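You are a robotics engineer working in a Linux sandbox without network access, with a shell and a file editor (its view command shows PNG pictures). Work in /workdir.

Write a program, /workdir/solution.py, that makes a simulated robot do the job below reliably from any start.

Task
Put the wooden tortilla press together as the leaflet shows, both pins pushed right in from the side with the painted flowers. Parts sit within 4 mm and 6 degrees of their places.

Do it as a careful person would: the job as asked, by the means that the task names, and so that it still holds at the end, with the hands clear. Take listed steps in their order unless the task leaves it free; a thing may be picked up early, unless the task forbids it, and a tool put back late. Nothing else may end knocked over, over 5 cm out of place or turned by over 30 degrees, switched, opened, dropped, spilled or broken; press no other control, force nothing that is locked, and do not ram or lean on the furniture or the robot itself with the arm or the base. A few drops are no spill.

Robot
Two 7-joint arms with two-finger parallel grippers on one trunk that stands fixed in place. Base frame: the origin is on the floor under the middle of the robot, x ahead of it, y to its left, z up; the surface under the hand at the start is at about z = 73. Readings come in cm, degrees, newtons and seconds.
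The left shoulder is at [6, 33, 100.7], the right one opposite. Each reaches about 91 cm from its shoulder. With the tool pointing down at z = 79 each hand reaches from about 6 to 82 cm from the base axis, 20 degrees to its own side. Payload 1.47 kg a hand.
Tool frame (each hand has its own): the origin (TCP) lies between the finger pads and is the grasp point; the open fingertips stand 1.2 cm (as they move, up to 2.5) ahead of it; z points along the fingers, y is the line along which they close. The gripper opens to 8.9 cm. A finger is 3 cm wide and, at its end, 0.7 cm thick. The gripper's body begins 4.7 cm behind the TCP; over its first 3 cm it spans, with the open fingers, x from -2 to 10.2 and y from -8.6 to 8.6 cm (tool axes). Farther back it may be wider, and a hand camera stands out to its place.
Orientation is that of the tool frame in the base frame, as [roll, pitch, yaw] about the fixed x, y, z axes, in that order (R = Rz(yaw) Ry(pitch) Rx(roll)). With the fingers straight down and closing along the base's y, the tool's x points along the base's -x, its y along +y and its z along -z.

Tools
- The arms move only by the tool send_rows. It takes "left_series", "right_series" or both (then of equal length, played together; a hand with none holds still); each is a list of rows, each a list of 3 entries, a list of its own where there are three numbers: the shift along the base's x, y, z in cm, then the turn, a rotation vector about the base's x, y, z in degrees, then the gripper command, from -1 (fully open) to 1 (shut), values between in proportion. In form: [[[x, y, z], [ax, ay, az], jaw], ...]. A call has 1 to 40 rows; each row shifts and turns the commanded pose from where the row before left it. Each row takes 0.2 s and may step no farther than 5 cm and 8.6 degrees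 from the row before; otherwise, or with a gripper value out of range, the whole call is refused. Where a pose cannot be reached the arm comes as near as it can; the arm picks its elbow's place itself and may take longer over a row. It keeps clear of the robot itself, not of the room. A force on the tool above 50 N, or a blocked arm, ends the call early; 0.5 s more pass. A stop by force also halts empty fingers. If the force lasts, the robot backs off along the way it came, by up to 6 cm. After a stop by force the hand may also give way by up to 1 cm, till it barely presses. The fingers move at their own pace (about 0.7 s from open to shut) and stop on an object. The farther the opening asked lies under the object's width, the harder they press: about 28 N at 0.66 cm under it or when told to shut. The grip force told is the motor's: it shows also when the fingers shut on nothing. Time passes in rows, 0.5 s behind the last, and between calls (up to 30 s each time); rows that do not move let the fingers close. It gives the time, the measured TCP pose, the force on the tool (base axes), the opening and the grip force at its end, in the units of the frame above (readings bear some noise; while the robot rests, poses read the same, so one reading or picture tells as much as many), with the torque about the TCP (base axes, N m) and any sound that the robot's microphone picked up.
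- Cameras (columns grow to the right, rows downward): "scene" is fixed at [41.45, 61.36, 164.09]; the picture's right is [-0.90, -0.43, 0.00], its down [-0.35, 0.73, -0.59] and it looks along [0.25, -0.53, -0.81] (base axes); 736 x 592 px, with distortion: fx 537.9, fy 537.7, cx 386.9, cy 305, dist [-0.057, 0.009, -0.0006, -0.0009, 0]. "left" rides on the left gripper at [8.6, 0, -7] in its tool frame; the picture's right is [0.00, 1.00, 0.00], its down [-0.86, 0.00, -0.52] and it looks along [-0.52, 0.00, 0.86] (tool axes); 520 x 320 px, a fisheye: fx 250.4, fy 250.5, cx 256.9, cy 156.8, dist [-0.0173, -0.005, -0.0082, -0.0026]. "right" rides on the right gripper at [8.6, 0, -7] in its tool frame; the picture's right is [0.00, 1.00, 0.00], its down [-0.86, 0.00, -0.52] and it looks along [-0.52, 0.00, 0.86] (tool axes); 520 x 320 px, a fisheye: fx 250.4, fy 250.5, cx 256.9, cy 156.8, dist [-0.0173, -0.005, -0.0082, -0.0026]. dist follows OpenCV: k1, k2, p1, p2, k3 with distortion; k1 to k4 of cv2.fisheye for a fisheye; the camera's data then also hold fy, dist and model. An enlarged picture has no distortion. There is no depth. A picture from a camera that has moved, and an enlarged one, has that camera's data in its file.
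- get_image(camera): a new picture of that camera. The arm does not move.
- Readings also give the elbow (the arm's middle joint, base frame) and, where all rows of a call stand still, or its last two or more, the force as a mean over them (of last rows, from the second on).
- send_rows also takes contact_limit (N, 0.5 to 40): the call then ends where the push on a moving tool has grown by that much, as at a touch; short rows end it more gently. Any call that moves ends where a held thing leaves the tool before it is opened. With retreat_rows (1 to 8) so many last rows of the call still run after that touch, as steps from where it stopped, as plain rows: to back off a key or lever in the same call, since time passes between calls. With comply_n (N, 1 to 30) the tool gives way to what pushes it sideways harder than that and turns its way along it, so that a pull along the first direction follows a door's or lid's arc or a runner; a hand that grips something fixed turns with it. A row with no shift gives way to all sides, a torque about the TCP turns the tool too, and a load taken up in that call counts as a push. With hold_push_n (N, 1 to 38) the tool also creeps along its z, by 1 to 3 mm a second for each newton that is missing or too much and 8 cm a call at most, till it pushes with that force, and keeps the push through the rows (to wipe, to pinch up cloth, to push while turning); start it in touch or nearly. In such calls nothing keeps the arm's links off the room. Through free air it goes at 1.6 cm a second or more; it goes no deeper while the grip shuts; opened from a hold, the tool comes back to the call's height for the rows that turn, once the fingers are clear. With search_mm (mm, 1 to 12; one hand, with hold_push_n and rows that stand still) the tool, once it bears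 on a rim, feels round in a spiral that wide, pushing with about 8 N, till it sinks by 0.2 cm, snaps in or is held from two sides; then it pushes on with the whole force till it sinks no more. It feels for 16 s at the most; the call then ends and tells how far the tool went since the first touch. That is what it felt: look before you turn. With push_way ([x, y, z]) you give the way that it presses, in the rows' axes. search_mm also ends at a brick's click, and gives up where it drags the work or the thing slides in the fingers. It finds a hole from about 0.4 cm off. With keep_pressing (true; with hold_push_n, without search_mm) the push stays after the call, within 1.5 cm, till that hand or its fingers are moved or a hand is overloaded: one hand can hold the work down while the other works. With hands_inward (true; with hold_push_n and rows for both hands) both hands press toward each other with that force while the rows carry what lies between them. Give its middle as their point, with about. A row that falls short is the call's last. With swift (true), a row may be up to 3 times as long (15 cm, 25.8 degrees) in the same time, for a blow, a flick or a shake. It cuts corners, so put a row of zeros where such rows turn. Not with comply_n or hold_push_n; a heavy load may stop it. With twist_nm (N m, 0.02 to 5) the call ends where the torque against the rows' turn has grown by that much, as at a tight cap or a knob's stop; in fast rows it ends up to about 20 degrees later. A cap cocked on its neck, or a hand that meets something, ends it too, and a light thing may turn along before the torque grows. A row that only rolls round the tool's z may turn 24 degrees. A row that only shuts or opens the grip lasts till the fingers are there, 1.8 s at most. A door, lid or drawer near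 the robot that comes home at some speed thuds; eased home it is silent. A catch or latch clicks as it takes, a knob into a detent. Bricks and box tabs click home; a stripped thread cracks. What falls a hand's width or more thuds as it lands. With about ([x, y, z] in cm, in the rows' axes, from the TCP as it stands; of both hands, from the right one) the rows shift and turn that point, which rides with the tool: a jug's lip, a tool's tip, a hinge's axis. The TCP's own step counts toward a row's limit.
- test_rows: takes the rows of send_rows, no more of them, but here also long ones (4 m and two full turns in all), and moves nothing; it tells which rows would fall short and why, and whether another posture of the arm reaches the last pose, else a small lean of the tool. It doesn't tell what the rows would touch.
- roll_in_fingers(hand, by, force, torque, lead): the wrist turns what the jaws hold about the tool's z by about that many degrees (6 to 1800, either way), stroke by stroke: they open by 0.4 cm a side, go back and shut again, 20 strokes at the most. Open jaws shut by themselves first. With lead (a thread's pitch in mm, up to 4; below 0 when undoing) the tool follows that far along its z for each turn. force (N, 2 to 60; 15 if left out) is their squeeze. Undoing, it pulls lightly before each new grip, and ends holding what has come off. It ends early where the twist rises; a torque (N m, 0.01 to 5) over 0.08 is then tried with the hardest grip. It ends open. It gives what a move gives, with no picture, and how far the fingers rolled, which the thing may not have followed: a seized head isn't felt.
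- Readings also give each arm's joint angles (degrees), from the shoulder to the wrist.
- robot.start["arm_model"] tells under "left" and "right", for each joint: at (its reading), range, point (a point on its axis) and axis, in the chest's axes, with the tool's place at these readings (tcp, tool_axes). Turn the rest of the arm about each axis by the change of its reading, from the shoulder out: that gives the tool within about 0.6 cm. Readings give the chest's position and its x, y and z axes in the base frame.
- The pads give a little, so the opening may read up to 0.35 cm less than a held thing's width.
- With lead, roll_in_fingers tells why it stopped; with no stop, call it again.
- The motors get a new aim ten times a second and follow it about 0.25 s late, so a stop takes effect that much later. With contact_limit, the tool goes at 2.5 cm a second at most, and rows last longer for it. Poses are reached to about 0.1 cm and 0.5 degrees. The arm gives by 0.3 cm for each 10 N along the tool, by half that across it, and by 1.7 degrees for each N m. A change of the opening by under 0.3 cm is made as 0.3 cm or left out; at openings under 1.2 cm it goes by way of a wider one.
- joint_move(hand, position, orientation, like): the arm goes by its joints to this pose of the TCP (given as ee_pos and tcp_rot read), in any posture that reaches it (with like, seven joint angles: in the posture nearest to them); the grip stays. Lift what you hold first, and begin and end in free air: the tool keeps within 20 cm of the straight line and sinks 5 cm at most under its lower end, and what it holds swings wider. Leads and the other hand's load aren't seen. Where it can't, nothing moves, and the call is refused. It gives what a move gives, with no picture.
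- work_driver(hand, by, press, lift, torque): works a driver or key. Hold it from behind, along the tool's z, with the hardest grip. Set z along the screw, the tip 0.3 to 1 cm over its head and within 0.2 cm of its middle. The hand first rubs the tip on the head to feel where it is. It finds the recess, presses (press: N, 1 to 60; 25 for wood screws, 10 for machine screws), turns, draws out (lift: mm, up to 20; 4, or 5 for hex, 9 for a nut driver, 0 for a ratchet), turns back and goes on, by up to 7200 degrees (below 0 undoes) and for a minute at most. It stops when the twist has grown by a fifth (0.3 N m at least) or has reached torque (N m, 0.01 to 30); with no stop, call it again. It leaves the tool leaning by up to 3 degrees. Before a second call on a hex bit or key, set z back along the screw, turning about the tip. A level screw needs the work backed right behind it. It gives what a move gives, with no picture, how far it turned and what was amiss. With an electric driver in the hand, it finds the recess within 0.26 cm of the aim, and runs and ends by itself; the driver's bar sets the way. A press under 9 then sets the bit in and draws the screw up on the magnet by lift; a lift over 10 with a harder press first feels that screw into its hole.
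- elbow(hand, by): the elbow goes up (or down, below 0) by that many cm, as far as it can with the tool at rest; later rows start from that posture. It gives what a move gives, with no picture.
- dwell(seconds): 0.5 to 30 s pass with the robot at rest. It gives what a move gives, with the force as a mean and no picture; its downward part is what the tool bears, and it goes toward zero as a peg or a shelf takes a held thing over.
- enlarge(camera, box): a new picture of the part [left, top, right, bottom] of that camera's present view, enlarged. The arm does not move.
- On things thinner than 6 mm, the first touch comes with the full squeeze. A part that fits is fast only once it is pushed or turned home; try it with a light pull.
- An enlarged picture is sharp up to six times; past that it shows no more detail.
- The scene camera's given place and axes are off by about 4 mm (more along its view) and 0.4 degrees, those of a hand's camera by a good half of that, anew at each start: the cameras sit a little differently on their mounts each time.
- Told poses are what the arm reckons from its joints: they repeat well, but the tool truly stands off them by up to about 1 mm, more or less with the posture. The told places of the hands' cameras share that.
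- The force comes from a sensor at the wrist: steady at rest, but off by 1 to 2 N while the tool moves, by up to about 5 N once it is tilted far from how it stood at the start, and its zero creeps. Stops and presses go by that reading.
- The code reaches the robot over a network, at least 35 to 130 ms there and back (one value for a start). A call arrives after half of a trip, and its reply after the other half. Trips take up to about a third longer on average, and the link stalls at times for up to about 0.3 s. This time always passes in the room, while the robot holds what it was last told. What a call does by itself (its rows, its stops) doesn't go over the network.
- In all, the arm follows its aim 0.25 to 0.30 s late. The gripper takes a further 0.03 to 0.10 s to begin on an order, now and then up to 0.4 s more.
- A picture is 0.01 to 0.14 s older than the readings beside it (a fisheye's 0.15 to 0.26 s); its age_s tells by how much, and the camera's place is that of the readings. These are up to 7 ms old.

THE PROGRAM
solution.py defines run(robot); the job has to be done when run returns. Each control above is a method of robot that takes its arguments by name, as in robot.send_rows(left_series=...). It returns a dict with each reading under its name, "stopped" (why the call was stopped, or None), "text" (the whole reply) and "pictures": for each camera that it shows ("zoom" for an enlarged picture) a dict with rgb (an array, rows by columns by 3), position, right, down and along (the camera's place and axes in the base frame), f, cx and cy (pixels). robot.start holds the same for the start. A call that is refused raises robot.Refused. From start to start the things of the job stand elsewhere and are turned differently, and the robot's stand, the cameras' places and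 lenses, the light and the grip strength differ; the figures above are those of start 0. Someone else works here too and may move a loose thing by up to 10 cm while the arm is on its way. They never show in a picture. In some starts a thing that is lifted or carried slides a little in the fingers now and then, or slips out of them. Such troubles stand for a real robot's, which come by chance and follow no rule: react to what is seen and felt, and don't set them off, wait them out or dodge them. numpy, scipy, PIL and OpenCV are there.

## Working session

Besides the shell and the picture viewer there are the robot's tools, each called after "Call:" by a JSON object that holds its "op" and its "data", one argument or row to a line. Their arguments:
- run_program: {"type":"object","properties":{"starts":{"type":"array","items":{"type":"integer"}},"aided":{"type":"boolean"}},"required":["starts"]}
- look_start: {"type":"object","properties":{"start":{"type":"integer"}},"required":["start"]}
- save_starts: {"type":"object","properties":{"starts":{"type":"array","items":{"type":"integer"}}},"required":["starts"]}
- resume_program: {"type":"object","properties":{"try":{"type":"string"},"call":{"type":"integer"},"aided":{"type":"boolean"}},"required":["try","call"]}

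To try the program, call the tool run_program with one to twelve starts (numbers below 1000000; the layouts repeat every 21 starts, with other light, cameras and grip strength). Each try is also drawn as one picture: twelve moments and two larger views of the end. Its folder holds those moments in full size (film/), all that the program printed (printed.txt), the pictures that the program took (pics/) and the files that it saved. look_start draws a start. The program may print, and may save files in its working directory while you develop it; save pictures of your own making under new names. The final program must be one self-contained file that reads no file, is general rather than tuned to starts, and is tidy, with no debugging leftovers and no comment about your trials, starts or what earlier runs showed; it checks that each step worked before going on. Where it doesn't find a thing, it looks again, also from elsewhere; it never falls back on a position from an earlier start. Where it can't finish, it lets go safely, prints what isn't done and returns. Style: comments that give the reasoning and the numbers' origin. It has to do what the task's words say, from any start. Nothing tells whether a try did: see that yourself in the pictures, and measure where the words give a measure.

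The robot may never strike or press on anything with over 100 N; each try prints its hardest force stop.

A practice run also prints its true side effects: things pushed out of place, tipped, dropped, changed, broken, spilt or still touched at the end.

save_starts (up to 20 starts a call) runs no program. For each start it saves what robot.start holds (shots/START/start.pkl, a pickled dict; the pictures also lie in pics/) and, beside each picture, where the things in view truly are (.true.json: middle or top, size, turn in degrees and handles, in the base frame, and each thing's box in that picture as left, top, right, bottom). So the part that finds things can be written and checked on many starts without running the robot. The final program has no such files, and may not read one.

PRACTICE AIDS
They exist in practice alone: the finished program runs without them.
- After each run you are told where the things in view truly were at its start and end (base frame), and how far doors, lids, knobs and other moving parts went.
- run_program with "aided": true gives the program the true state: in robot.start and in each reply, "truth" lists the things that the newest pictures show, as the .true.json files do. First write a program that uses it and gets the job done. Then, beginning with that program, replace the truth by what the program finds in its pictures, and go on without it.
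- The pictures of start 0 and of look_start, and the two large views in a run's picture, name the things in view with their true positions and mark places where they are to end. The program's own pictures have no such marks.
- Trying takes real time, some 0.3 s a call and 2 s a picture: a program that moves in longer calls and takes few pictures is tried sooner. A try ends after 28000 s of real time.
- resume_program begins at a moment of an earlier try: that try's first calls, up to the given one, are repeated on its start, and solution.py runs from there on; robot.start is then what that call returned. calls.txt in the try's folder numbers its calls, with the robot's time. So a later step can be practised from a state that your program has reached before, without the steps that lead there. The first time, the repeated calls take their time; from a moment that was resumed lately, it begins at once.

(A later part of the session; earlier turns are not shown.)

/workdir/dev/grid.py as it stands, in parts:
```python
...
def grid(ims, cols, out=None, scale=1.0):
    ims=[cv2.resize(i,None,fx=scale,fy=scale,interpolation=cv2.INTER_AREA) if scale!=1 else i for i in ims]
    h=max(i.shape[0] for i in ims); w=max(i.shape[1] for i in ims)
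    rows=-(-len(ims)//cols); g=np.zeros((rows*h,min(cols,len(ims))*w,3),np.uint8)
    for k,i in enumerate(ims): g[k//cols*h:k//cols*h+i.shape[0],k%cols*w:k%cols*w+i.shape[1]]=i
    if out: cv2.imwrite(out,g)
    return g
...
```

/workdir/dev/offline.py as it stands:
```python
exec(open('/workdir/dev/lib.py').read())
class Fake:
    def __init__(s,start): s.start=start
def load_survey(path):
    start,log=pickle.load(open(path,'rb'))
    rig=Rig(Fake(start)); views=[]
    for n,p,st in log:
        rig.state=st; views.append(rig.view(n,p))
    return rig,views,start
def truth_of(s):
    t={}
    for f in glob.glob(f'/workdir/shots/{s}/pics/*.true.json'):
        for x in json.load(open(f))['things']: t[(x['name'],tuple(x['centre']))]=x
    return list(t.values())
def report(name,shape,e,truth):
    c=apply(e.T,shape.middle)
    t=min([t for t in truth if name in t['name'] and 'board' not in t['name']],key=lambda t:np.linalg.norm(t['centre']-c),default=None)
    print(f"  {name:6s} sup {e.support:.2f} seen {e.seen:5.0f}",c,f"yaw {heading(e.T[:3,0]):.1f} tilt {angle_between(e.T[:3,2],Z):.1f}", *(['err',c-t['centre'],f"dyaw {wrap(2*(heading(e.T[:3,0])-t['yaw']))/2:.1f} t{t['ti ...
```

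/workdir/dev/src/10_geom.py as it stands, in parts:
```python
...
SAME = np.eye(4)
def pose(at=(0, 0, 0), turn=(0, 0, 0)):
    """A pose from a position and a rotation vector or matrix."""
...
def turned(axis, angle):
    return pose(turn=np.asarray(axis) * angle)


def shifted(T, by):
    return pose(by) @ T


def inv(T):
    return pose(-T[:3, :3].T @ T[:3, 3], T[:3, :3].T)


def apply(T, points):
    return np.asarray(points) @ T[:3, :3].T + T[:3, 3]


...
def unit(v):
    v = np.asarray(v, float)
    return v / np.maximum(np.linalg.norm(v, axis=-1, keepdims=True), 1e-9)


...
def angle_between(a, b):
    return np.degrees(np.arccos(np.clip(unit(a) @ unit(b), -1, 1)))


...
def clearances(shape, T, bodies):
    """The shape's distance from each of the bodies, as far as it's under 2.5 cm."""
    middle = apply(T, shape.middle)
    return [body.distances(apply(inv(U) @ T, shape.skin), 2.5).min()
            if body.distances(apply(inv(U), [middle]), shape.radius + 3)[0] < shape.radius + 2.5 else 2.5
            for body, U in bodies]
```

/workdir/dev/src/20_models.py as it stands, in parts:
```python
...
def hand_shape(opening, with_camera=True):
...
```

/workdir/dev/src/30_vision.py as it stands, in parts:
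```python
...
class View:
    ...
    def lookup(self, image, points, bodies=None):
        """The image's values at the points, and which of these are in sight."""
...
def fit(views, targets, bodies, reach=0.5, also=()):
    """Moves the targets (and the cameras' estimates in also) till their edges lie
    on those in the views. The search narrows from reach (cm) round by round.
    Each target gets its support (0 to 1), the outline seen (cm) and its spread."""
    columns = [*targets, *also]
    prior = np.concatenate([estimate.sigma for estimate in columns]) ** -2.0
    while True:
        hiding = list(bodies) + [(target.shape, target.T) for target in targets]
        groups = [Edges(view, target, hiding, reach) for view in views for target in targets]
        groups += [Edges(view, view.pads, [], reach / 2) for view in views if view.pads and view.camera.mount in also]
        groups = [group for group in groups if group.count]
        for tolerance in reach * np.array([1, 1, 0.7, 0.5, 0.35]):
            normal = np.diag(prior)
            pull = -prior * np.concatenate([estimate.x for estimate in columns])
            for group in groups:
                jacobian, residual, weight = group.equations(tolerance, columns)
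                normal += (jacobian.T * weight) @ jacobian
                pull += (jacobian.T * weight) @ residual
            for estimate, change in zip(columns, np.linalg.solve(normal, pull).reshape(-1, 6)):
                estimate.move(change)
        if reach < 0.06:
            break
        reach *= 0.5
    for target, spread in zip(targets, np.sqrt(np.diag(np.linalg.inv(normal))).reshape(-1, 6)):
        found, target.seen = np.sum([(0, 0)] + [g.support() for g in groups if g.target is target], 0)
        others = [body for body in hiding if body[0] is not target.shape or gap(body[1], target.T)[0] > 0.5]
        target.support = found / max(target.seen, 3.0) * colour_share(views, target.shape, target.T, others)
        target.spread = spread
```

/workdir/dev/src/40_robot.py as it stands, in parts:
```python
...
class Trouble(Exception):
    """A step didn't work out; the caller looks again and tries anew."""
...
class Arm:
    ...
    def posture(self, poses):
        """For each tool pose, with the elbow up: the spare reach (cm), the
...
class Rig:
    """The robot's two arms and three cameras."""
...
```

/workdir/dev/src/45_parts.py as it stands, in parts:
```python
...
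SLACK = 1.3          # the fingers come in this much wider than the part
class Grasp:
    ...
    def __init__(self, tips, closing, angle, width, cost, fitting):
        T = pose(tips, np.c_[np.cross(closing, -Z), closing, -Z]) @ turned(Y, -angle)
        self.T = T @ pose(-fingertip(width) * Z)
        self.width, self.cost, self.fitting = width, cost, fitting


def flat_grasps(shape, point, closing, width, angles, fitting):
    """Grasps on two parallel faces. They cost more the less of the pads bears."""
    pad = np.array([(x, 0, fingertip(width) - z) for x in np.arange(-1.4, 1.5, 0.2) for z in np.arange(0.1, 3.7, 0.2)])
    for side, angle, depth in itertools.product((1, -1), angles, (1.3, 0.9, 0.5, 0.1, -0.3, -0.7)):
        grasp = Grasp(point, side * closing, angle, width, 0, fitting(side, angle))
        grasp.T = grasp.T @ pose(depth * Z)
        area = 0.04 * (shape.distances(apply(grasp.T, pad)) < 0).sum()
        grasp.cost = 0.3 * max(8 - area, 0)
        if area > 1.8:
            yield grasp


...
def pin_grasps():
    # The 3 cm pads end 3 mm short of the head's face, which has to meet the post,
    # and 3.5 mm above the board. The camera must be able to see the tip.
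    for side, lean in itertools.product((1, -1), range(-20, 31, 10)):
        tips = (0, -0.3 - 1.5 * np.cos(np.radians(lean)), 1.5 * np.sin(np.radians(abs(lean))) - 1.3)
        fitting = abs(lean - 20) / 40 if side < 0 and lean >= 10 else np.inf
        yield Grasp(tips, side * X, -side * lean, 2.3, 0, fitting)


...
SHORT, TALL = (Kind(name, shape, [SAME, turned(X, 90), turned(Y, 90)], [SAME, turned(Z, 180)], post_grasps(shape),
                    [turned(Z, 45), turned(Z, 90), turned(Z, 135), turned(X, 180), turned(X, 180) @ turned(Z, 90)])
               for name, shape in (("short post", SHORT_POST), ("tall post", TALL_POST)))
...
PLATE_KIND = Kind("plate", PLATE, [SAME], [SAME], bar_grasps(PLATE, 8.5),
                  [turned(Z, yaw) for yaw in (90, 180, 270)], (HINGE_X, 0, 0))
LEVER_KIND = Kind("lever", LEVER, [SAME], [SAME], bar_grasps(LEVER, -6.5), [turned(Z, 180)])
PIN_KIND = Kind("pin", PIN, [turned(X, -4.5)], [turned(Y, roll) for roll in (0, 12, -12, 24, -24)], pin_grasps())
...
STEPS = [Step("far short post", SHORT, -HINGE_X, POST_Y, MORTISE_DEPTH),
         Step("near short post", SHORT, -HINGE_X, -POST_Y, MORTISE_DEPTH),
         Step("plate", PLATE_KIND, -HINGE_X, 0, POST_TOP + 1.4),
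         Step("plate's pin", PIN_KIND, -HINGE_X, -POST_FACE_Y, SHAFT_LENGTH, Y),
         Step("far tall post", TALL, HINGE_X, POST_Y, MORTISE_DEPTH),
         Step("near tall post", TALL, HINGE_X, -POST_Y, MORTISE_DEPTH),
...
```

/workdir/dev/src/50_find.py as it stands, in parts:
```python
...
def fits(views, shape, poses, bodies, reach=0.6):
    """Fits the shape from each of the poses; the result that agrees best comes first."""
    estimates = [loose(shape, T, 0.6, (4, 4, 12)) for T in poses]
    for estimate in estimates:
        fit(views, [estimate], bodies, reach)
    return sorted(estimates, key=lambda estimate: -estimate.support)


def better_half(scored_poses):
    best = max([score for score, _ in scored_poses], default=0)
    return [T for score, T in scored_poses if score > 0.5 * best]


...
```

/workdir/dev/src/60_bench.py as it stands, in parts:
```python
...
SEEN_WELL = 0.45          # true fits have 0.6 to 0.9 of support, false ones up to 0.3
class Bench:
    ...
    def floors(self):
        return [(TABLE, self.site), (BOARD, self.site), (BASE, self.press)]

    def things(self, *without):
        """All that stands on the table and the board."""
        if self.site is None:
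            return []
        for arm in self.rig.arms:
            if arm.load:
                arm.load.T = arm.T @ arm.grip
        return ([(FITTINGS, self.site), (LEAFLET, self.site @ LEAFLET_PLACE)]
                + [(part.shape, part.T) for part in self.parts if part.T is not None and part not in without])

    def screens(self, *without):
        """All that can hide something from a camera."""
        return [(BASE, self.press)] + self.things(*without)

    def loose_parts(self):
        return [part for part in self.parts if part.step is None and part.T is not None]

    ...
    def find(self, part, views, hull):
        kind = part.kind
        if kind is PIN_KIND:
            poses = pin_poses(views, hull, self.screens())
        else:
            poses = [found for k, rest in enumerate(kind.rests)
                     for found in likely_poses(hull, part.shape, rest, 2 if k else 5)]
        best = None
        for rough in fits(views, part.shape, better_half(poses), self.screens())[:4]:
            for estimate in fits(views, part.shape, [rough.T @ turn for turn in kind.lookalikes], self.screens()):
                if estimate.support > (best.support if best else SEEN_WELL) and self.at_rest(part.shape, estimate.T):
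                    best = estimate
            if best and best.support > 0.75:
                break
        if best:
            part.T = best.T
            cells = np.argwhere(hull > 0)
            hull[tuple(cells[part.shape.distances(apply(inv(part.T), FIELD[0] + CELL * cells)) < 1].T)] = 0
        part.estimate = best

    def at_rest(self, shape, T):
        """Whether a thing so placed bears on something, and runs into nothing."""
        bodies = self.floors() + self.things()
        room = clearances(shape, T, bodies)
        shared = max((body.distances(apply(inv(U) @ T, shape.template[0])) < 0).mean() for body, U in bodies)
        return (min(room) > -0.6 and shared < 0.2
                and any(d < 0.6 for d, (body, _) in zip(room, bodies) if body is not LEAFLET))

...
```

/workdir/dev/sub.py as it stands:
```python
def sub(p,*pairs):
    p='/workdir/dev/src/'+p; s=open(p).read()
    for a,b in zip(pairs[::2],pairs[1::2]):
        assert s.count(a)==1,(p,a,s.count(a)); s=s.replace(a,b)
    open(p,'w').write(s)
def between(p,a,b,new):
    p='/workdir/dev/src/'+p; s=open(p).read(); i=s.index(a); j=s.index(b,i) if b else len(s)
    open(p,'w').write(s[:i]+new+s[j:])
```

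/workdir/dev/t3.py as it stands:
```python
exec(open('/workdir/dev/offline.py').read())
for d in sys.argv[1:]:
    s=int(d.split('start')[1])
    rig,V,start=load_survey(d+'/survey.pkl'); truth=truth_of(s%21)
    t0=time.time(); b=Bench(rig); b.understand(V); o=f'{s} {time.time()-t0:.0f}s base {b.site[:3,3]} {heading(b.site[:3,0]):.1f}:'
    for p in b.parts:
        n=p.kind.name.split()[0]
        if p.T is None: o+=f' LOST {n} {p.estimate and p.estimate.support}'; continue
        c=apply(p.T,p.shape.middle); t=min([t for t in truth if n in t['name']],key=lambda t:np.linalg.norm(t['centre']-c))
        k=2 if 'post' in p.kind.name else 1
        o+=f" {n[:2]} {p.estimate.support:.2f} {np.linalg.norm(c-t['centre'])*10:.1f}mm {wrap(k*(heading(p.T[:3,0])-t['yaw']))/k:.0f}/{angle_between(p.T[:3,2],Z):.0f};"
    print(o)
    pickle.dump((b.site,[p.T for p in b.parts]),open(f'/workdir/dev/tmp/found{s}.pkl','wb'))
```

View /workdir/dev/g.png

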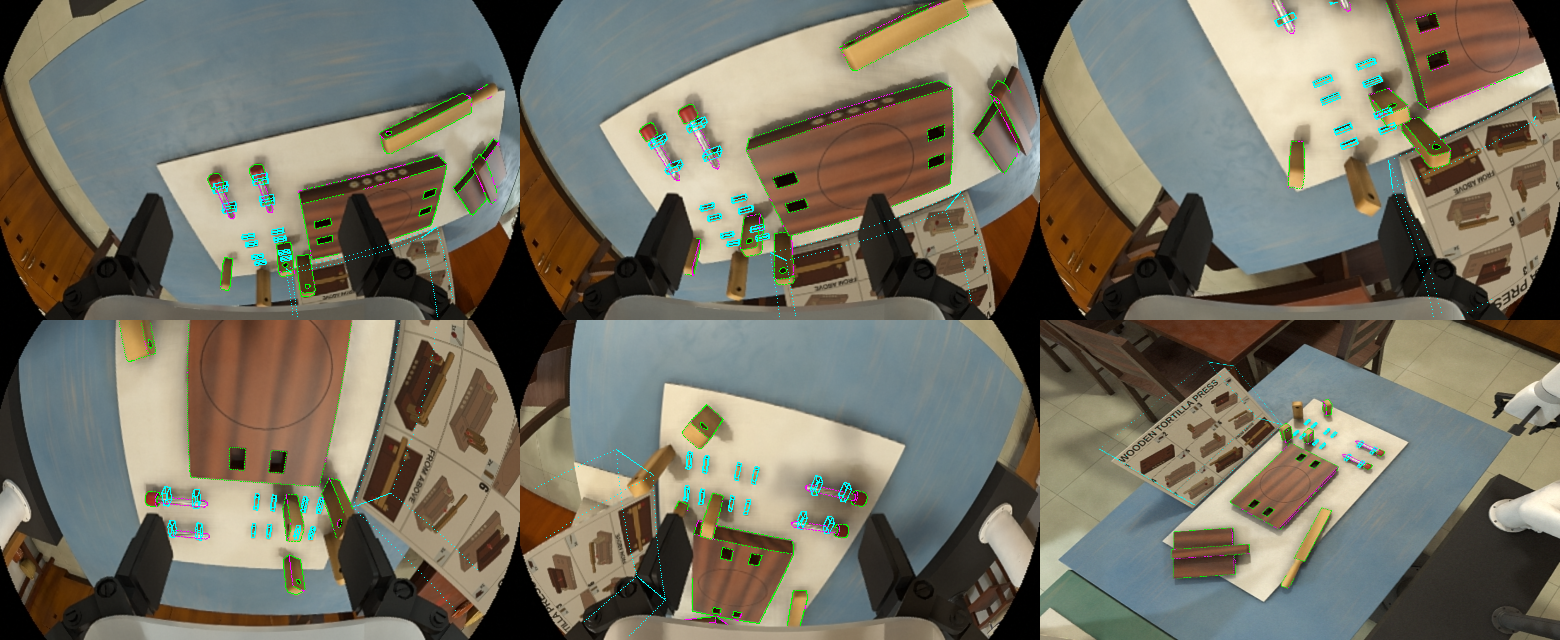

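```bash
cd /workdir && export OMP_NUM_THREADS=1 OPENBLAS_NUM_THREADS=1 && cat > /tmp/e.py <<'EOF'
exec(open('/workdir/dev/sub.py').read())
sub('60_bench.py','''        for rough in fits(views, part.shape, better_half(poses), self.screens())[:4]:
''','''        roughs = fits(views, part.shape, better_half(poses), self.screens())
        for rough in sorted(roughs, key=lambda rough: not self.at_rest(part.shape, rough.T))[:4]:
''')
sub('30_vision.py','found / max(target.seen, 3.0) *','found / max(target.seen, 3.0) *')
sub('60_bench.py','''                if estimate.support > (best.support if best else SEEN_WELL) and self.at_rest(part.shape, estimate.T):
''','''                if (estimate.support > (best.support if best else SEEN_WELL) and estimate.seen > 2 * part.shape.radius
                        and self.at_rest(part.shape, estimate.T)):
''')
EOF
python3 /tmp/e.py && (python3 dev/t3.py runs/007_start{9,6} > dev/tmp/a.txt 2>&1 & python3 dev/t3.py runs/006_start8 runs/007_start10 > dev/tmp/b.txt 2>&1; wait); cat dev/tmp/a.txt dev/tmp/b.txt
cat > /tmp/d.py <<'EOF'
exec(open('/workdir/dev/offline.py').read())
for s in range(20):
    tr=truth_of(s); base=[t for t in tr if 'base' in t['name']]
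    o=f"{s}: "
    for t in tr:
        if 'pin' in t['name']: continue
        o+=f"{t['name'].replace('wooden press ','')[:2]}({t['centre'][0]:.0f},{t['centre'][1]:.0f},{t['yaw']:.0f}{',t%d'%t['tilt'] if t['tilt'] else ''}) "
    print(o)
EOF
python3 /tmp/d.py; ls dev/tmp/found*
```

```text
9 18s base [65.68 -5.33 77.29] -89.8: sh 0.94 2.2mm 0/0; sh 0.87 1.4mm 1/0; pl 0.78 2.0mm -0/0; pi 0.98 1.8mm 0/1; ta 0.89 1.0mm 1/0; ta 0.88 2.3mm 1/0; le 0.90 1.6mm 1/1; pi 0.96 1.6mm 1/2;
6 19s base [65.67 -0.29 77.42] -90.0: sh 0.89 2.5mm 0/0; sh 0.90 1.9mm 0/0; pl 0.88 1.8mm -0/1; pi 0.95 2.3mm 0/1; ta 0.93 1.9mm -0/0; ta 0.89 1.4mm 1/0; le 0.87 1.5mm -0/1; pi 0.94 4.5mm -6/5;
8 24s base [65.69 -0.14 77.23] -89.7: sh 0.88 1.5mm 2/0; sh 0.80 3.5mm 0/88; pl 0.79 2.0mm 0/0; pi 0.95 2.4mm 1/1; ta 0.87 2.3mm -2/0; ta 0.85 1.6mm 1/0; le 0.82 0.7mm 0/0; pi 0.94 2.7mm 1/2;
10 20s base [65.67 -0.23 77.34] -90.3: sh 0.89 2.3mm 0/0; sh 0.86 1.6mm 1/0; pl 0.82 1.0mm 0/0; pi 0.96 1.1mm 0/1; ta 0.88 1.7mm 0/0; ta 0.90 1.9mm 0/0; le 0.88 1.7mm 0/2; pi 0.95 1.8mm 0/1;
0: sh(70,-13,150) sh(86,-20,28) ta(76,-28,68) ta(80,-15,-90) pl(77,40,166) le(48,11,-53,t5) 
1: sh(73,-15,-90) sh(85,-27,64) ta(77,-30,-60) ta(83,-6,-89) pl(71,33,161) le(50,14,72) 
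2: sh(71,-9,6) sh(66,-26,-13) ta(71,-22,12) ta(79,-5,-69) pl(67,40,67) le(38,16,-81) ba(66,10,-90) pr(64,10,-90) 
3: sh(65,-18,-172) sh(72,-35,-37) ta(66,-34,-112) ta(71,-20,-14) pl(66,26,0) le(41,-2,99) ba(66,-0,-90) pr(64,-0,-90) 
4: sh(68,-25,-90) sh(63,-26,105) ta(63,-35,-14) ta(72,-24,-47) pl(64,22,17) le(47,-8,-66) ba(66,-5,-90) pr(64,-5,-90) 
5: sh(68,-20,-90) sh(70,-32,-89) ta(77,-33,-130) ta(78,-14,-128) pl(66,26,0) le(43,4,128,t4) ba(66,-0,-90) pr(64,-0,-90) 
6: sh(64,-19,-69) sh(63,-36,100) ta(70,-35,-102) ta(78,-14,-119) pl(64,31,140) le(50,-1,-107) ba(66,-0,-90) pr(64,-0,-90) 
7: sh(68,-20,-90) sh(63,-27,-161) ta(78,-29,0) ta(78,-10,-48) pl(64,34,-92) le(32,-7,-68) ba(66,-0,-90) pr(64,-0,-90) 
8: sh(64,-22,-121) sh(88,-35,84,t90) ta(77,-32,-12) ta(78,-4,-6) pl(68,29,-119) le(48,4,77) ba(66,-0,-90) pr(64,-0,-90) 
9: sh(72,-25,88) sh(74,-39,149) ta(80,-32,35) ta(77,-22,79) pl(67,26,41) le(47,10,-78) ba(66,-5,-90) 
10: sh(64,-22,75) sh(71,-36,58) ta(67,-34,-152) ta(72,-21,-62) pl(72,32,175) le(34,-10,127) ba(66,-0,-90) pr(64,-0,-90) 
11: sh(77,4,15) sh(67,-34,-165) ta(76,-30,-38) ta(72,-22,148) pl(67,28,76) le(51,-3,-90) ba(66,-0,-90) pr(64,-0,-90) 
12: sh(71,-15,-89) sh(80,-21,119) ta(74,-27,-139) ta(79,-8,55) pl(72,36,91) le(47,12,-110) ba(66,5,-90) pr(64,5,-90) 
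13: sh(68,-25,-90) sh(63,-42,-12) ta(69,-40,8) ta(78,-15,169) pl(67,30,-57) le(42,-4,65,t6) ba(66,-5,-90) pr(64,-5,-90) 
14: sh(64,-19,-74) sh(65,-31,-58) ta(72,-37,-179) ta(77,-17,-66) pl(67,31,-121) le(38,-7,79) ba(66,-0,-90) pr(64,-0,-90) 
15: sh(71,-28,-162) sh(64,-41,-97) ta(77,-46,-2) ta(80,-17,-104) pl(69,22,-104) le(47,-12,75) 
16: sh(73,-20,-90) sh(86,-30,135) ta(70,-30,83) ta(69,-20,-20) pl(71,30,-13) le(44,-6,-16,t3) ba(71,-0,-90) pr(69,-0,-90) 
17: sh(79,-7,-52) sh(72,-29,-128) ta(67,-32,33) ta(75,-20,-90) pl(67,32,118) le(44,7,83,t14) ba(66,-0,-90) pr(64,-0,-90) 
18: sh(78,-6,102) sh(70,-44,-86) ta(74,-40,-36) ta(75,-30,-90) pl(62,22,107) le(43,-22,-85,t7) ba(66,-10,-90) pr(64,-10,-90) 
19: sh(70,-22,-125) sh(70,-35,149) ta(79,-26,-138) ta(75,-20,-90) pl(62,29,86) le(46,-2,-62) ba(66,-0,-90) pr(64,-0,-90) 
dev/tmp/found0.pkl
dev/tmp/found1.pkl
dev/tmp/found10.pkl
dev/tmp/found11.pkl
dev/tmp/found12.pkl
dev/tmp/found13.pkl
dev/tmp/found17.pkl
dev/tmp/found2.pkl
dev/tmp/found3.pkl
dev/tmp/found4.pkl
dev/tmp/found5.pkl
dev/tmp/found6.pkl
dev/tmp/found7.pkl
dev/tmp/found8.pkl
dev/tmp/found9.pkl
```

```bash
cd /workdir && export OMP_NUM_THREADS=1 OPENBLAS_NUM_THREADS=1 && cat > dev/src/65_plan.py <<'EOF'


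# --------------------------------------------------------------------------
# Choosing the hand and the grasp, with stopovers where no one grasp will do
# --------------------------------------------------------------------------

HOVER = 7.0               # the hand looks from this far above its grasp
REGRASP = 2.5             # what a stopover costs, on the scale of Arm.strain
MAX_TILT = 55
# Places (x, y) from the base: on the table and the board before it, and on the base itself.
STOPOVERS = [(x, -28) for x in (-24, -12, 0, 12, 24)] + [(-20, -14.5), (-6, -14.5), (8, -14.5), (0, 0)]
OUT_OF_THE_WAY = [(x, y) for x in (-38, -27, 27, 38) for y in (-27, -33)]


class Move:
    """One hand takes a part and puts it somewhere: into the press, if step is set."""

    def __init__(self, cost, part, arm, grasp, to, step):
        self.cost, self.part, self.arm, self.grasp, self.to, self.step = cost, part, arm, grasp, to, step


class Planner:
    def __init__(self, bench):
        self.bench, self.arms = bench, bench.rig.arms
        self.failures = []        # (arm, tool pose) that didn't work; their like costs more

    def next_move(self, step):
        """The first move towards doing the step; it may be one that clears the way."""
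        bench = self.bench
        goals = [bench.press @ step.goal @ twin for twin in step.kind.twins]
        parts = [part for part in bench.loose_parts() if part.kind is step.kind]
        move = self.cheapest(parts, goals, step)
        if move is None:
            near = [apply(T, step.kind.shape.middle) for T in goals[:1] + [part.T for part in parts]]
            for other in sorted(bench.loose_parts(), key=lambda other: np.linalg.norm(
                    near - apply(other.T, other.shape.middle), axis=1).min()):
                if self.cheapest([part for part in parts if part is not other], goals, step, other):
                    move = move or self.cheapest([other], self.resting(other, OUT_OF_THE_WAY), None)
        if move is None:
            raise Trouble(f"there is no way to take the {step.kind.name}")
        return move

    def cheapest(self, parts, goals, step, ignored=None):
        best = None
        for stopovers in ([], STOPOVERS):
            for part in parts:
                limit = best.cost if best else np.inf
                if limit > REGRASP * (1 + bool(stopovers)):
                    best = self.search(part, goals, self.resting(part, stopovers), step, ignored, limit) or best
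        return best

    def resting(self, part, places):
        """The poses in which the part could be left at these places."""
        bench, shape, found = self.bench, part.shape, []
        things = bench.things(part)
        for place, rest, twin, yaw in itertools.product(places, part.kind.rests, part.kind.twins[:2], range(0, 360, 30)):
            T = bench.site @ pose((*place, 0), Z * yaw) @ rest @ twin @ pose(-shape.middle)
            corners = apply(T, shape.corners)
            levels = bench.level(corners + 1.5 * unit(corners - apply(T, shape.middle)))
            T = shifted(T, (levels[0] - corners[:, 2].min()) * Z)
            # The table ends some 40 cm before the base.
            if (np.ptp(levels) < 0.1 and apply(inv(bench.site), corners)[:, 1].min() > -37
                    and min(clearances(shape, T, things)) > 2.4):
                found.append(T)
        return found

    def effort(self, part, stop):
        """The cost of holding the part at a stop, for each arm and grasp, neighbours aside."""
        grasps = part.kind.grasps
        tools = stop @ np.array([grasp.T for grasp in grasps])
        tilt = np.degrees(np.arccos(-tools[:, 2, 2].clip(-1, 1)))
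        lowest = (stop[2] @ np.array([grasp.outline for grasp in grasps])).min(1)
        usable = np.flatnonzero((tilt < MAX_TILT) & (lowest > self.bench.level([apply(stop, part.shape.middle)]) + 0.2))
        cost, tools = np.full((2, len(grasps)), np.inf), tools[usable]
        for k, arm in enumerate(self.arms if len(usable) else ()):
            strain = np.maximum(arm.strain(tools), arm.strain(pose(HOVER * Z) @ tools))
            cost[k, usable] = strain + (tilt[usable] / 40) ** 2 + [grasps[i].cost / 2 for i in usable]
            for T in (T for failed, T in self.failures if failed is arm):
                cost[k, usable] += 3 * (np.abs(tools - T) < [0.3, 0.3, 0.3, 3]).all((1, 2))
        return cost.ravel()

    def crowding(self, part, stop, grasp, step=None, ignored=None):
        """The cost of the neighbours along the hand's way in and out; infinite if it would touch."""
        bench, hand, tool = self.bench, hand_shape(grasp.width + SLACK), stop @ grasp.T
        offsets = [height * Z for height in np.arange(0, HOVER + 1, 2.4)]
        if step:
            offsets += [bench.press[:3, :3] @ step.way * -back for back in (2, 5, step.stroke + 2)]
        if min(clearances(hand, tool, bench.floors())) < 0.2:
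            return np.inf
        room, things = 2.0, bench.things(part, ignored)
        for offset in offsets:
            room = min(room, *clearances(hand, shifted(tool, offset), things))
            if room < 0.35:
                return np.inf
        return 0.3 / room - 0.15

    def search(self, part, goals, stopovers, step, ignored, limit):
        """The first move of the cheapest chain, if that costs less than the limit.
        Neighbours are slow to check, so only the best chain's are, till it holds."""
        grasps, stops = part.kind.grasps, [part.T] + goals + stopovers
        last = np.isin(np.arange(len(stops)), 1 + np.arange(len(goals)))
        cost = np.array([self.effort(part, stop) for stop in stops])
        cost[last] += np.tile([grasp.fitting if step else 0 for grasp in grasps], 2)
        checked = set()
        while len(checked) < 1500:
            remaining = np.where(last, 0, np.inf)
            for _ in range(3 if stopovers else 1):
                arriving = cost + remaining[:, None]
                leaving = cost + arriving.min(0) + REGRASP
                remaining = np.where(last, 0, leaving.min(1))
            if remaining[0] >= limit:
                break
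            chain, stop = [], 0
            while not last[stop]:
                hold = leaving[stop].argmin()
                chain.append((stop, hold))
                stop = arriving[:, hold].argmin()
                chain.append((stop, hold))
            if checked.issuperset(chain):
                stop, hold = chain[1]
                return Move(remaining[0], part, self.arms[hold // len(grasps)], grasps[hold % len(grasps)],
                            stops[stop], step if last[stop] else None)
            for stop, hold in set(chain) - checked:
                both = hold % len(grasps) + np.array([0, len(grasps)])
                cost[stop, both] += self.crowding(part, stops[stop], grasps[both[0]], step if last[stop] else None, ignored)
                checked.update((stop, k) for k in both)
        return None
EOF
cat > /tmp/e.py <<'EOF'
exec(open('/workdir/dev/sub.py').read())
sub('45_parts.py','''        self.width, self.cost, self.fitting = width, cost, fitting
''','''        self.width, self.cost, self.fitting = width, cost, fitting

    @functools.cached_property
    def outline(self):
        """The hand's corners in the part's frame, as columns."""
        corners = apply(self.T, hand_shape(self.width).corners)
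        return np.c_[corners, np.ones(len(corners))].T
''',
'''        if area > 1.8:
''','''        if area > 1.8 and clearances(hand_shape(width + SLACK), grasp.T, [(shape, SAME)])[0] > 0.3:
''',
'''    # The 3 cm pads end 3 mm short of''','''    # The 3 cm pads end 4.5 mm short of''',
'(0, -0.3 - 1.5 * np.cos','(0, -0.45 - 1.5 * np.cos')
sub('60_bench.py','''    def things(self, *without):''','''    def level(self, points):
        """The height of the floor under each point."""
        levels = np.zeros(len(points))
        for shape, T in self.floors():
            low, high, local = shape.corners.min(0), shape.corners.max(0), apply(inv(T), points)
            levels[((local > low) & (local < high))[:, :2].all(1)] = T[2, 3] + high[2]
        return levels

    def things(self, *without):''')
EOF
python3 /tmp/e.py
cat > dev/truth.py <<'EOF'
# poses from the practice aid's truth
def pose_from_truth(t,shape):
    yaw=t['yaw']; c=np.array(t['centre'],float)
    if 'post' in t['name'] and t['tilt']>45: R=turned(Z,yaw)@turned(X,90)
    else: R=turned(Z,yaw)
    return shifted(R@pose(-shape.middle),c)
def bench_from_truth(b,truth):
    pins=sorted([t for t in truth if 'pin' in t['name']],key=lambda t:-t['centre'][1])
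    c=pins[0]['centre']; b.site=b.press=pose((c[0]+11.6,c[1]+20.1,77.3),Z*-90)
    left=list(truth)
    for p in b.parts:
        n=p.kind.name.split()[0]; t=[t for t in left if n in t['name']][0]; left.remove(t)
        p.T=pose_from_truth(t,p.shape)
EOF
cat > dev/t7.py <<'EOF'
exec(open('/workdir/dev/offline.py').read()); exec(open('/workdir/dev/truth.py').read())
import os
print({k.name:len(k.grasps) for k in (SHORT,TALL,PLATE_KIND,LEVER_KIND,PIN_KIND)},len(hand_shape(3.1).skin))
for s in map(int,sys.argv[1:]):
    start=pickle.load(open(f'/workdir/shots/{s}/start.pkl','rb'))
    rig=Rig(Fake(start)); b=Bench(rig); bench_from_truth(b,truth_of(s))
    if s==8:
        for p,T in zip(b.parts,pickle.load(open('/workdir/dev/tmp/found8.pkl','rb'))[1]): p.T=T
    pl=Planner(b); o=f'{s}:'; t0=time.time()
    try:
      for step in STEPS:
        for _ in range(6):
            m=pl.next_move(step); A,B=m.part.T@m.grasp.T,m.to@m.grasp.T
            o+=f" {m.part.kind.name[:2]}{'' if m.step else '>(%.0f,%.0f)'%tuple(m.to[:2,3])} {m.arm.name[0].upper()}{m.cost-REGRASP:.1f} w{m.grasp.width:.0f} t{angle_between(A[:3,2],-Z):.0f}/{angle_between(B[:3,2],-Z):.0f};"
            m.part.T=m.to
            if m.step: m.part.step=step; break
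    except Trouble as t: o+=f' TROUBLE {t}'
    print(o,f'{time.time()-t0:.0f}s',flush=True)
EOF
(python3 dev/t7.py 0 1 2 3 4 5 6 7 8 > dev/tmp/a.txt 2>&1 & python3 dev/t7.py 9 10 11 12 13 14 15 16 17 18 19 > dev/tmp/b.txt 2>&1; wait); cat dev/tmp/a.txt dev/tmp/b.txt
```

```text
{'short post': 502, 'tall post': 502, 'plate': 60, 'lever': 78, 'pin': 12} 4385
0: sh L1.9 w2 t20/20; sh>(43,29) R5.6 w2 t30/30; sh L0.3 w2 t10/10; TROUBLE there is no way to take the plate 1s
1: sh>(43,29) R3.1 w2 t10/10; sh L0.4 w2 t10/10; sh R3.8 w3 t30/30; pl L1.4 w3 t0/0; pi L0.9 w2 t10/10; ta R1.7 w3 t10/10; ta R4.2 w3 t30/30; le L2.6 w3 t30/30; pi L1.0 w2 t20/20; 5s
2: sh L1.5 w2 t30/30; sh>(38,-14) R3.1 w2 t10/10; sh L0.3 w2 t10/10; pl L0.4 w3 t0/0; pi L0.9 w2 t10/10; ta R0.8 w2 t10/10; ta R2.9 w3 t20/20; le L0.9 w3 t0/0; pi L0.9 w2 t10/10; 2s
3: sh R2.4 w3 t30/30; sh R1.0 w2 t20/20; pl L0.8 w3 t0/0; pi L0.9 w2 t10/10; ta R0.1 w2 t10/10; ta R0.3 w2 t10/10; le R0.7 w3 t0/0; pi L1.3 w2 t20/20; 0s
4: sh R1.5 w2 t20/20; sh R1.3 w3 t10/10; pl L0.6 w3 t10/10; pi L1.1 w2 t20/23; ta R0.1 w2 t10/10; ta R0.3 w2 t10/10; le R0.7 w3 t0/0; TROUBLE there is no way to take the pin 1s
5: sh R2.2 w2 t30/30; sh R1.5 w2 t20/20; pl L0.8 w3 t0/0; pi L0.9 w2 t10/10; ta R0.3 w2 t10/10; ta R0.9 w2 t20/20; le R0.4 w3 t0/0; pi L1.3 w2 t20/20; 0s
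6: sh L1.5 w2 t20/20; sh R1.2 w2 t20/20; pl L0.4 w3 t0/0; pi L0.9 w2 t10/10; ta R0.1 w2 t10/10; ta R1.5 w2 t20/20; le R0.7 w3 t0/0; pi L1.3 w2 t20/20; 0s
7: sh R2.1 w3 t20/20; sh R0.9 w2 t20/20; pl L0.4 w3 t0/0; pi L0.9 w2 t10/10; ta R0.6 w2 t10/10; ta R2.1 w3 t20/20; le R1.3 w3 t0/0; pi L1.3 w2 t20/20; 0s
8: sh R2.1 w3 t20/20; TROUBLE there is no way to take the short post 8s
{'short post': 502, 'tall post': 502, 'plate': 60, 'lever': 78, 'pin': 12} 4385
9: sh R1.3 w2 t20/20; sh R0.4 w2 t10/10; pl L0.6 w3 t10/10; pi L1.1 w2 t20/23; ta R0.7 w2 t20/20; ta R1.4 w3 t10/10; le R0.7 w3 t0/0; TROUBLE there is no way to take the pin 0s
10: sh R2.3 w2 t30/30; sh R1.5 w3 t10/10; pl L0.4 w3 t0/0; pi L0.9 w2 t10/10; ta R0.1 w2 t10/10; ta R0.3 w2 t10/10; le R1.1 w3 t0/0; pi L1.3 w2 t20/20; 0s
11: sh L1.5 w2 t30/30; sh R1.2 w2 t10/10; pl L0.4 w3 t0/0; pi L1.4 w2 t20/23; ta R0.1 w2 t10/10; ta R0.3 w2 t10/10; le R1.0 w3 t0/0; pi L0.9 w2 t10/10; 0s
12: sh>(38,17) R2.6 w2 t0/0; sh L0.1 w2 t10/10; sh R2.3 w3 t20/20; pl L0.4 w3 t0/0; pi L0.9 w2 t10/10; ta R0.1 w2 t10/10; ta R1.7 w2 t30/30; le L1.4 w3 t10/10; pi L0.9 w2 t10/10; 2s
13: sh R1.3 w2 t20/20; sh R0.4 w2 t10/10; pl L0.6 w3 t10/10; pi L1.1 w2 t20/23; ta R0.1 w2 t10/10; ta R1.1 w2 t20/20; le R1.0 w3 t0/0; TROUBLE there is no way to take the pin 0s
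14: sh L1.5 w2 t30/30; sh R0.9 w2 t20/20; pl L0.4 w3 t0/0; pi L0.9 w2 t10/10; ta R0.2 w2 t0/0; ta R1.9 w3 t10/10; le R0.7 w3 t0/0; pi L1.3 w2 t20/20; 0s
15: sh R0.7 w2 t20/20; sh R0.3 w2 t10/10; pl L1.5 w3 t20/20; pi L2.7 w2 t30/32; ta R0.4 w2 t10/10; ta R2.2 w3 t20/20; le R0.7 w3 t0/0; TROUBLE there is no way to take the pin 0s
16: sh R3.5 w3 t40/40; sh R2.6 w3 t20/20; pl L1.7 w3 t10/10; pi L1.0 w2 t10/10; ta R1.2 w2 t20/20; ta R0.3 w2 t10/10; le R2.5 w3 t10/10; pi R2.0 w2 t10/10; 4s
17: sh R2.4 w3 t30/30; sh R1.3 w2 t10/10; pl L0.4 w3 t0/0; pi L0.9 w2 t10/10; ta R0.1 w2 t10/10; ta R1.3 w3 t10/10; le R1.0 w3 t0/0; pi L1.3 w2 t20/20; 0s
18: sh R0.7 w2 t20/20; sh R1.7 w3 t20/20; pl L1.5 w3 t20/20; pi L2.7 w2 t30/32; ta R0.1 w2 t10/10; ta R1.2 w2 t10/10; le R1.2 w3 t0/0; TROUBLE there is no way to take the pin 1s
19: sh R2.1 w3 t20/20; sh R1.0 w2 t20/20; pl L0.4 w3 t0/0; pi L0.9 w2 t10/10; ta R0.7 w2 t20/20; ta R1.3 w3 t10/10; le R0.7 w3 t0/0; pi L1.3 w2 t20/20; 0s
```

```bash
cd /workdir && export OMP_NUM_THREADS=1 OPENBLAS_NUM_THREADS=1 && cat > /tmp/d.py <<'EOF'
exec(open('/workdir/dev/offline.py').read()); exec(open('/workdir/dev/truth.py').read())
def get(s):
    start=pickle.load(open(f'/workdir/shots/{s}/start.pkl','rb'))
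    rig=Rig(Fake(start)); b=Bench(rig); bench_from_truth(b,truth_of(s)); return rig,b,Planner(b)
rig,b,pl=get(4)
for p in (b.parts[3],b.parts[7]):
  print(p.T[:3,3])
  for g in p.kind.grasps:
    T=p.T@g.T
    print('  ',T[:3,2],T[:3,0],g.fitting,np.ravel(rig.right.posture([T])),np.ravel(rig.right.posture([shifted(T,7*Z)])),np.ravel(rig.left.posture([T])))
rig,b,pl=get(0)
p=b.parts[2]; print(p.T, pl.effort(p,p.T), len(pl.resting(p,STOPOVERS)))
for g in p.kind.grasps[::4]:
    T=p.T@g.T; print('  ',T[:3,3],T[:3,2],g.fitting,np.ravel(rig.left.posture([T])),pl.crowding(p,p.T,g))
EOF
python3 /tmp/d.py
```

```text
[ 51.05 -25.3   75.6 ]
   [-0.34 -0.   -0.94] [ 0.94  0.   -0.34] inf [18.91 59.55  6.37] [18.04 69.04  6.9 ] [-6.17 92.05 46.7 ]
   [-0.17 -0.   -0.98] [ 0.98  0.   -0.17] inf [23.85 44.67  7.63] [22.93 55.11  8.07] [-2.98 84.94 49.56]
   [ 0.  0. -1.] [1. 0. 0.] inf [28.68 29.2  10.15] [27.86 40.75 10.15] [-0.   77.95 53.51]
   [ 0.17  0.   -0.98] [0.98 0.   0.17] inf [33.14 13.8  16.88] [32.55 26.65 14.16] [ 2.64 56.96 61.06]
   [ 0.34  0.   -0.94] [0.94 0.   0.34] inf [25.57 12.96  9.3 ] [36.71 11.94 23.09] [ 4.78 47.45 72.65]
   [ 0.5   0.   -0.87] [0.87 0.   0.5 ] inf [27.75  6.2  82.95] [28.83 10.99 18.16] [ 6.25 42.9  87.27]
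   [-0.34 -0.   -0.94] [-0.94 -0.    0.34] inf [  18.91   59.55 -173.63] [  18.04   69.04 -173.1 ] [  -6.17   92.05 -133.3 ]
   [-0.17 -0.   -0.98] [-0.98 -0.    0.17] inf [  23.85   44.67 -172.37] [  22.93   55.11 -171.93] [  -2.98   84.94 -130.44]
   [ 0.  0. -1.] [-1. -0.  0.] inf [  28.68   29.2  -169.85] [  27.86   40.75 -169.85] [  -0.     77.95 -126.49]
   [ 0.17  0.   -0.98] [-0.98 -0.   -0.17] 0.25 [  33.14   13.8  -163.12] [  32.55   26.65 -165.84] [   2.64   56.96 -118.94]
   [ 0.34  0.   -0.94] [-0.94 -0.   -0.34] 0.0 [  25.57   12.96 -170.7 ] [  36.71   11.94 -156.91] [   4.78   47.45 -107.35]
   [ 0.5   0.   -0.87] [-0.87 -0.   -0.5 ] 0.25 [ 27.75   6.2  -97.05] [  28.83   10.99 -161.84] [  6.25  42.9  -92.73]
[ 51.05 -32.3   75.6 ]
   [-0.34 -0.   -0.94] [ 0.94  0.   -0.34] inf [19.46 59.18  0.6 ] [18.58 68.79  0.65] [-11.48  91.08  49.72]
   [-0.17 -0.   -0.98] [ 0.98  0.   -0.17] inf [24.46 44.28  0.72] [23.53 54.87  0.76] [-8.5  84.37 52.62]
   [ 0.  0. -1.] [1. 0. 0.] inf [29.36 28.69  0.96] [28.52 40.44  0.96] [-5.74 77.89 56.56]
   [ 0.17  0.   -0.98] [0.98 0.   0.17] inf [33.94 12.89  1.63] [33.31 26.11  1.35] [-3.28 72.32 61.63]
   [ 0.34  0.   -0.94] [0.94 0.   0.34] inf [23.81 15.24  0.16] [37.81 10.52  2.1 ] [-1.19 67.52 67.83]
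   [ 0.5   0.   -0.87] [0.87 0.   0.5 ] inf [28.57  1.6  67.51] [27.59 12.29  0.24] [ 0.41 58.76 78.22]
   [-0.34 -0.   -0.94] [-0.94 -0.    0.34] inf [  19.46   59.18 -179.4 ] [  18.58   68.79 -179.35] [ -11.48   91.08 -130.28]
   [-0.17 -0.   -0.98] [-0.98 -0.    0.17] inf [  24.46   44.28 -179.28] [  23.53   54.87 -179.24] [  -8.5    84.37 -127.38]
   [ 0.  0. -1.] [-1. -0.  0.] inf [  29.36   28.69 -179.04] [  28.52   40.44 -179.04] [  -5.74   77.89 -123.44]
   [ 0.17  0.   -0.98] [-0.98 -0.   -0.17] 0.25 [  33.94   12.89 -178.37] [  33.31   26.11 -178.65] [  -3.28   72.32 -118.37]
   [ 0.34  0.   -0.94] [-0.94 -0.   -0.34] 0.0 [  23.81   15.24 -179.84] [  37.81   10.52 -177.9 ] [  -1.19   67.52 -112.17]
   [ 0.5   0.   -0.87] [-0.87 -0.   -0.5 ] 0.25 [  28.57    1.6  -112.49] [  27.59   12.29 -179.76] [   0.41   58.76 -101.78]
[[-0.97 -0.24  0.   85.39]
 [ 0.24 -0.97  0.   38.23]
 [ 0.    0.    1.   77.3 ]
 [ 0.    0.    0.    1.  ]] [1.7  1.88 2.05 2.22 0.56 0.74 0.92 1.1  0.22 0.4  0.58 0.76 0.94  inf  inf  inf  inf  inf  inf  inf  inf  inf  inf  inf  inf  inf  inf  inf  inf  inf  inf  inf  inf
  inf  inf  inf  inf  inf  inf  inf  inf  inf  inf  inf  inf  inf  inf 0.22 0.4  0.58 0.76 0.94 0.56 0.74 0.92 1.1  1.7  1.88 2.05 2.22  inf  inf  inf  inf  inf  inf
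  inf  inf  inf  inf  inf  inf  inf  inf  inf  inf  inf  inf  inf  inf  inf  inf  inf  inf  inf  inf  inf  inf  inf  inf  inf  inf  inf  inf  inf  inf  inf  inf  inf
  inf  inf  inf  inf  inf  inf  inf  inf  inf  inf  inf  inf  inf  inf  inf  inf  inf  inf  inf  inf  inf] 0
   [76.19 40.53 79.  ] [ 0.49 -0.12 -0.87] 0.5 [ 11.67  17.26 -51.66] 0.0
   [76.49 40.45 79.15] [ 0.33 -0.08 -0.94] 0.3333333333333333 [  9.    30.84 -32.11] 0.0
   [76.88 40.35 78.84] [ 0.17 -0.04 -0.98] 0.16666666666666666 [  5.13  48.17 -23.69] 0.0
   [76.61 40.42 80.42] [ 0.17 -0.04 -0.98] 0.16666666666666666 [  5.34  49.28 -23.67] 0.0
   [77.15 40.29 80.07] [ 0.  0. -1.] 0.0 [  0.85  72.34 -19.84] 0.0
   [77.61 40.17 80.03] [-0.17  0.04 -0.98] 0.16666666666666666 [ -3.8   90.82 -18.4 ] 0.0
   [78.06 40.06 79.9 ] [-0.33  0.08 -0.94] 0.3333333333333333 [ -8.5  100.15 -17.54] 0.0
   [78.49 39.95 79.7 ] [-0.49  0.12 -0.87] 0.5 [-13.1  108.97 -17.14] 0.0
   [78.49 39.95 79.7 ] [-0.49  0.12 -0.87] inf [-13.1  108.97 162.86] 0.0
   [78.06 40.06 79.9 ] [-0.33  0.08 -0.94] inf [ -8.5  100.15 162.46] 0.0
   [77.55 40.19 79.63] [-0.17  0.04 -0.98] inf [ -3.71  90.49 161.6 ] 0.0
   [77.15 40.29 79.27] [ 0.  0. -1.] inf [  0.9   71.4  160.16] 0.0
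   [76.81 40.37 79.24] [ 0.17 -0.04 -0.98] inf [  5.19  48.44 156.32] 0.0
   [76.49 40.45 79.15] [ 0.33 -0.08 -0.94] inf [  9.    30.84 147.89] 0.0
   [76.19 40.53 79.  ] [ 0.49 -0.12 -0.87] inf [ 11.67  17.26 128.34] 0.0
```

```bash
cd /workdir && export OMP_NUM_THREADS=1 OPENBLAS_NUM_THREADS=1 && cat > /tmp/d.py <<'EOF'
exec(open('/workdir/dev/offline.py').read()); exec(open('/workdir/dev/truth.py').read())
ims=[]
for s in (0,2,15,18):
    start=pickle.load(open(f'/workdir/shots/{s}/start.pkl','rb'))
    rig=Rig(Fake(start)); v=rig.wide['scene']
    xs,ys=np.meshgrid(np.arange(10,115,.25),np.arange(-90,90,.25),indexing='ij')
    P=np.c_[xs.ravel(),ys.ravel(),np.full(xs.size,73.)]
    val,seen=v.lookup(v.picture['rgb'],P)
    im=(val*seen[:,None]).reshape(*xs.shape,3)[::-1,::-1,::-1].astype(np.uint8).copy()
    for x in range(20,115,10): cv2.putText(im,str(x),(0,int((115-x)*4)),0,.4,(0,255,0)); im[int((115-x)*4),::4]=(0,255,0)
    for y in range(-80,90,20): cv2.putText(im,str(y),(int((90-y)*4),12),0,.4,(0,255,0)); im[::4,int((90-y)*4)]=(0,255,0)
    ims.append(im)
grid(ims,2,'dev/g.png')
EOF
python3 /tmp/d.py
```

```text
(no output)
```

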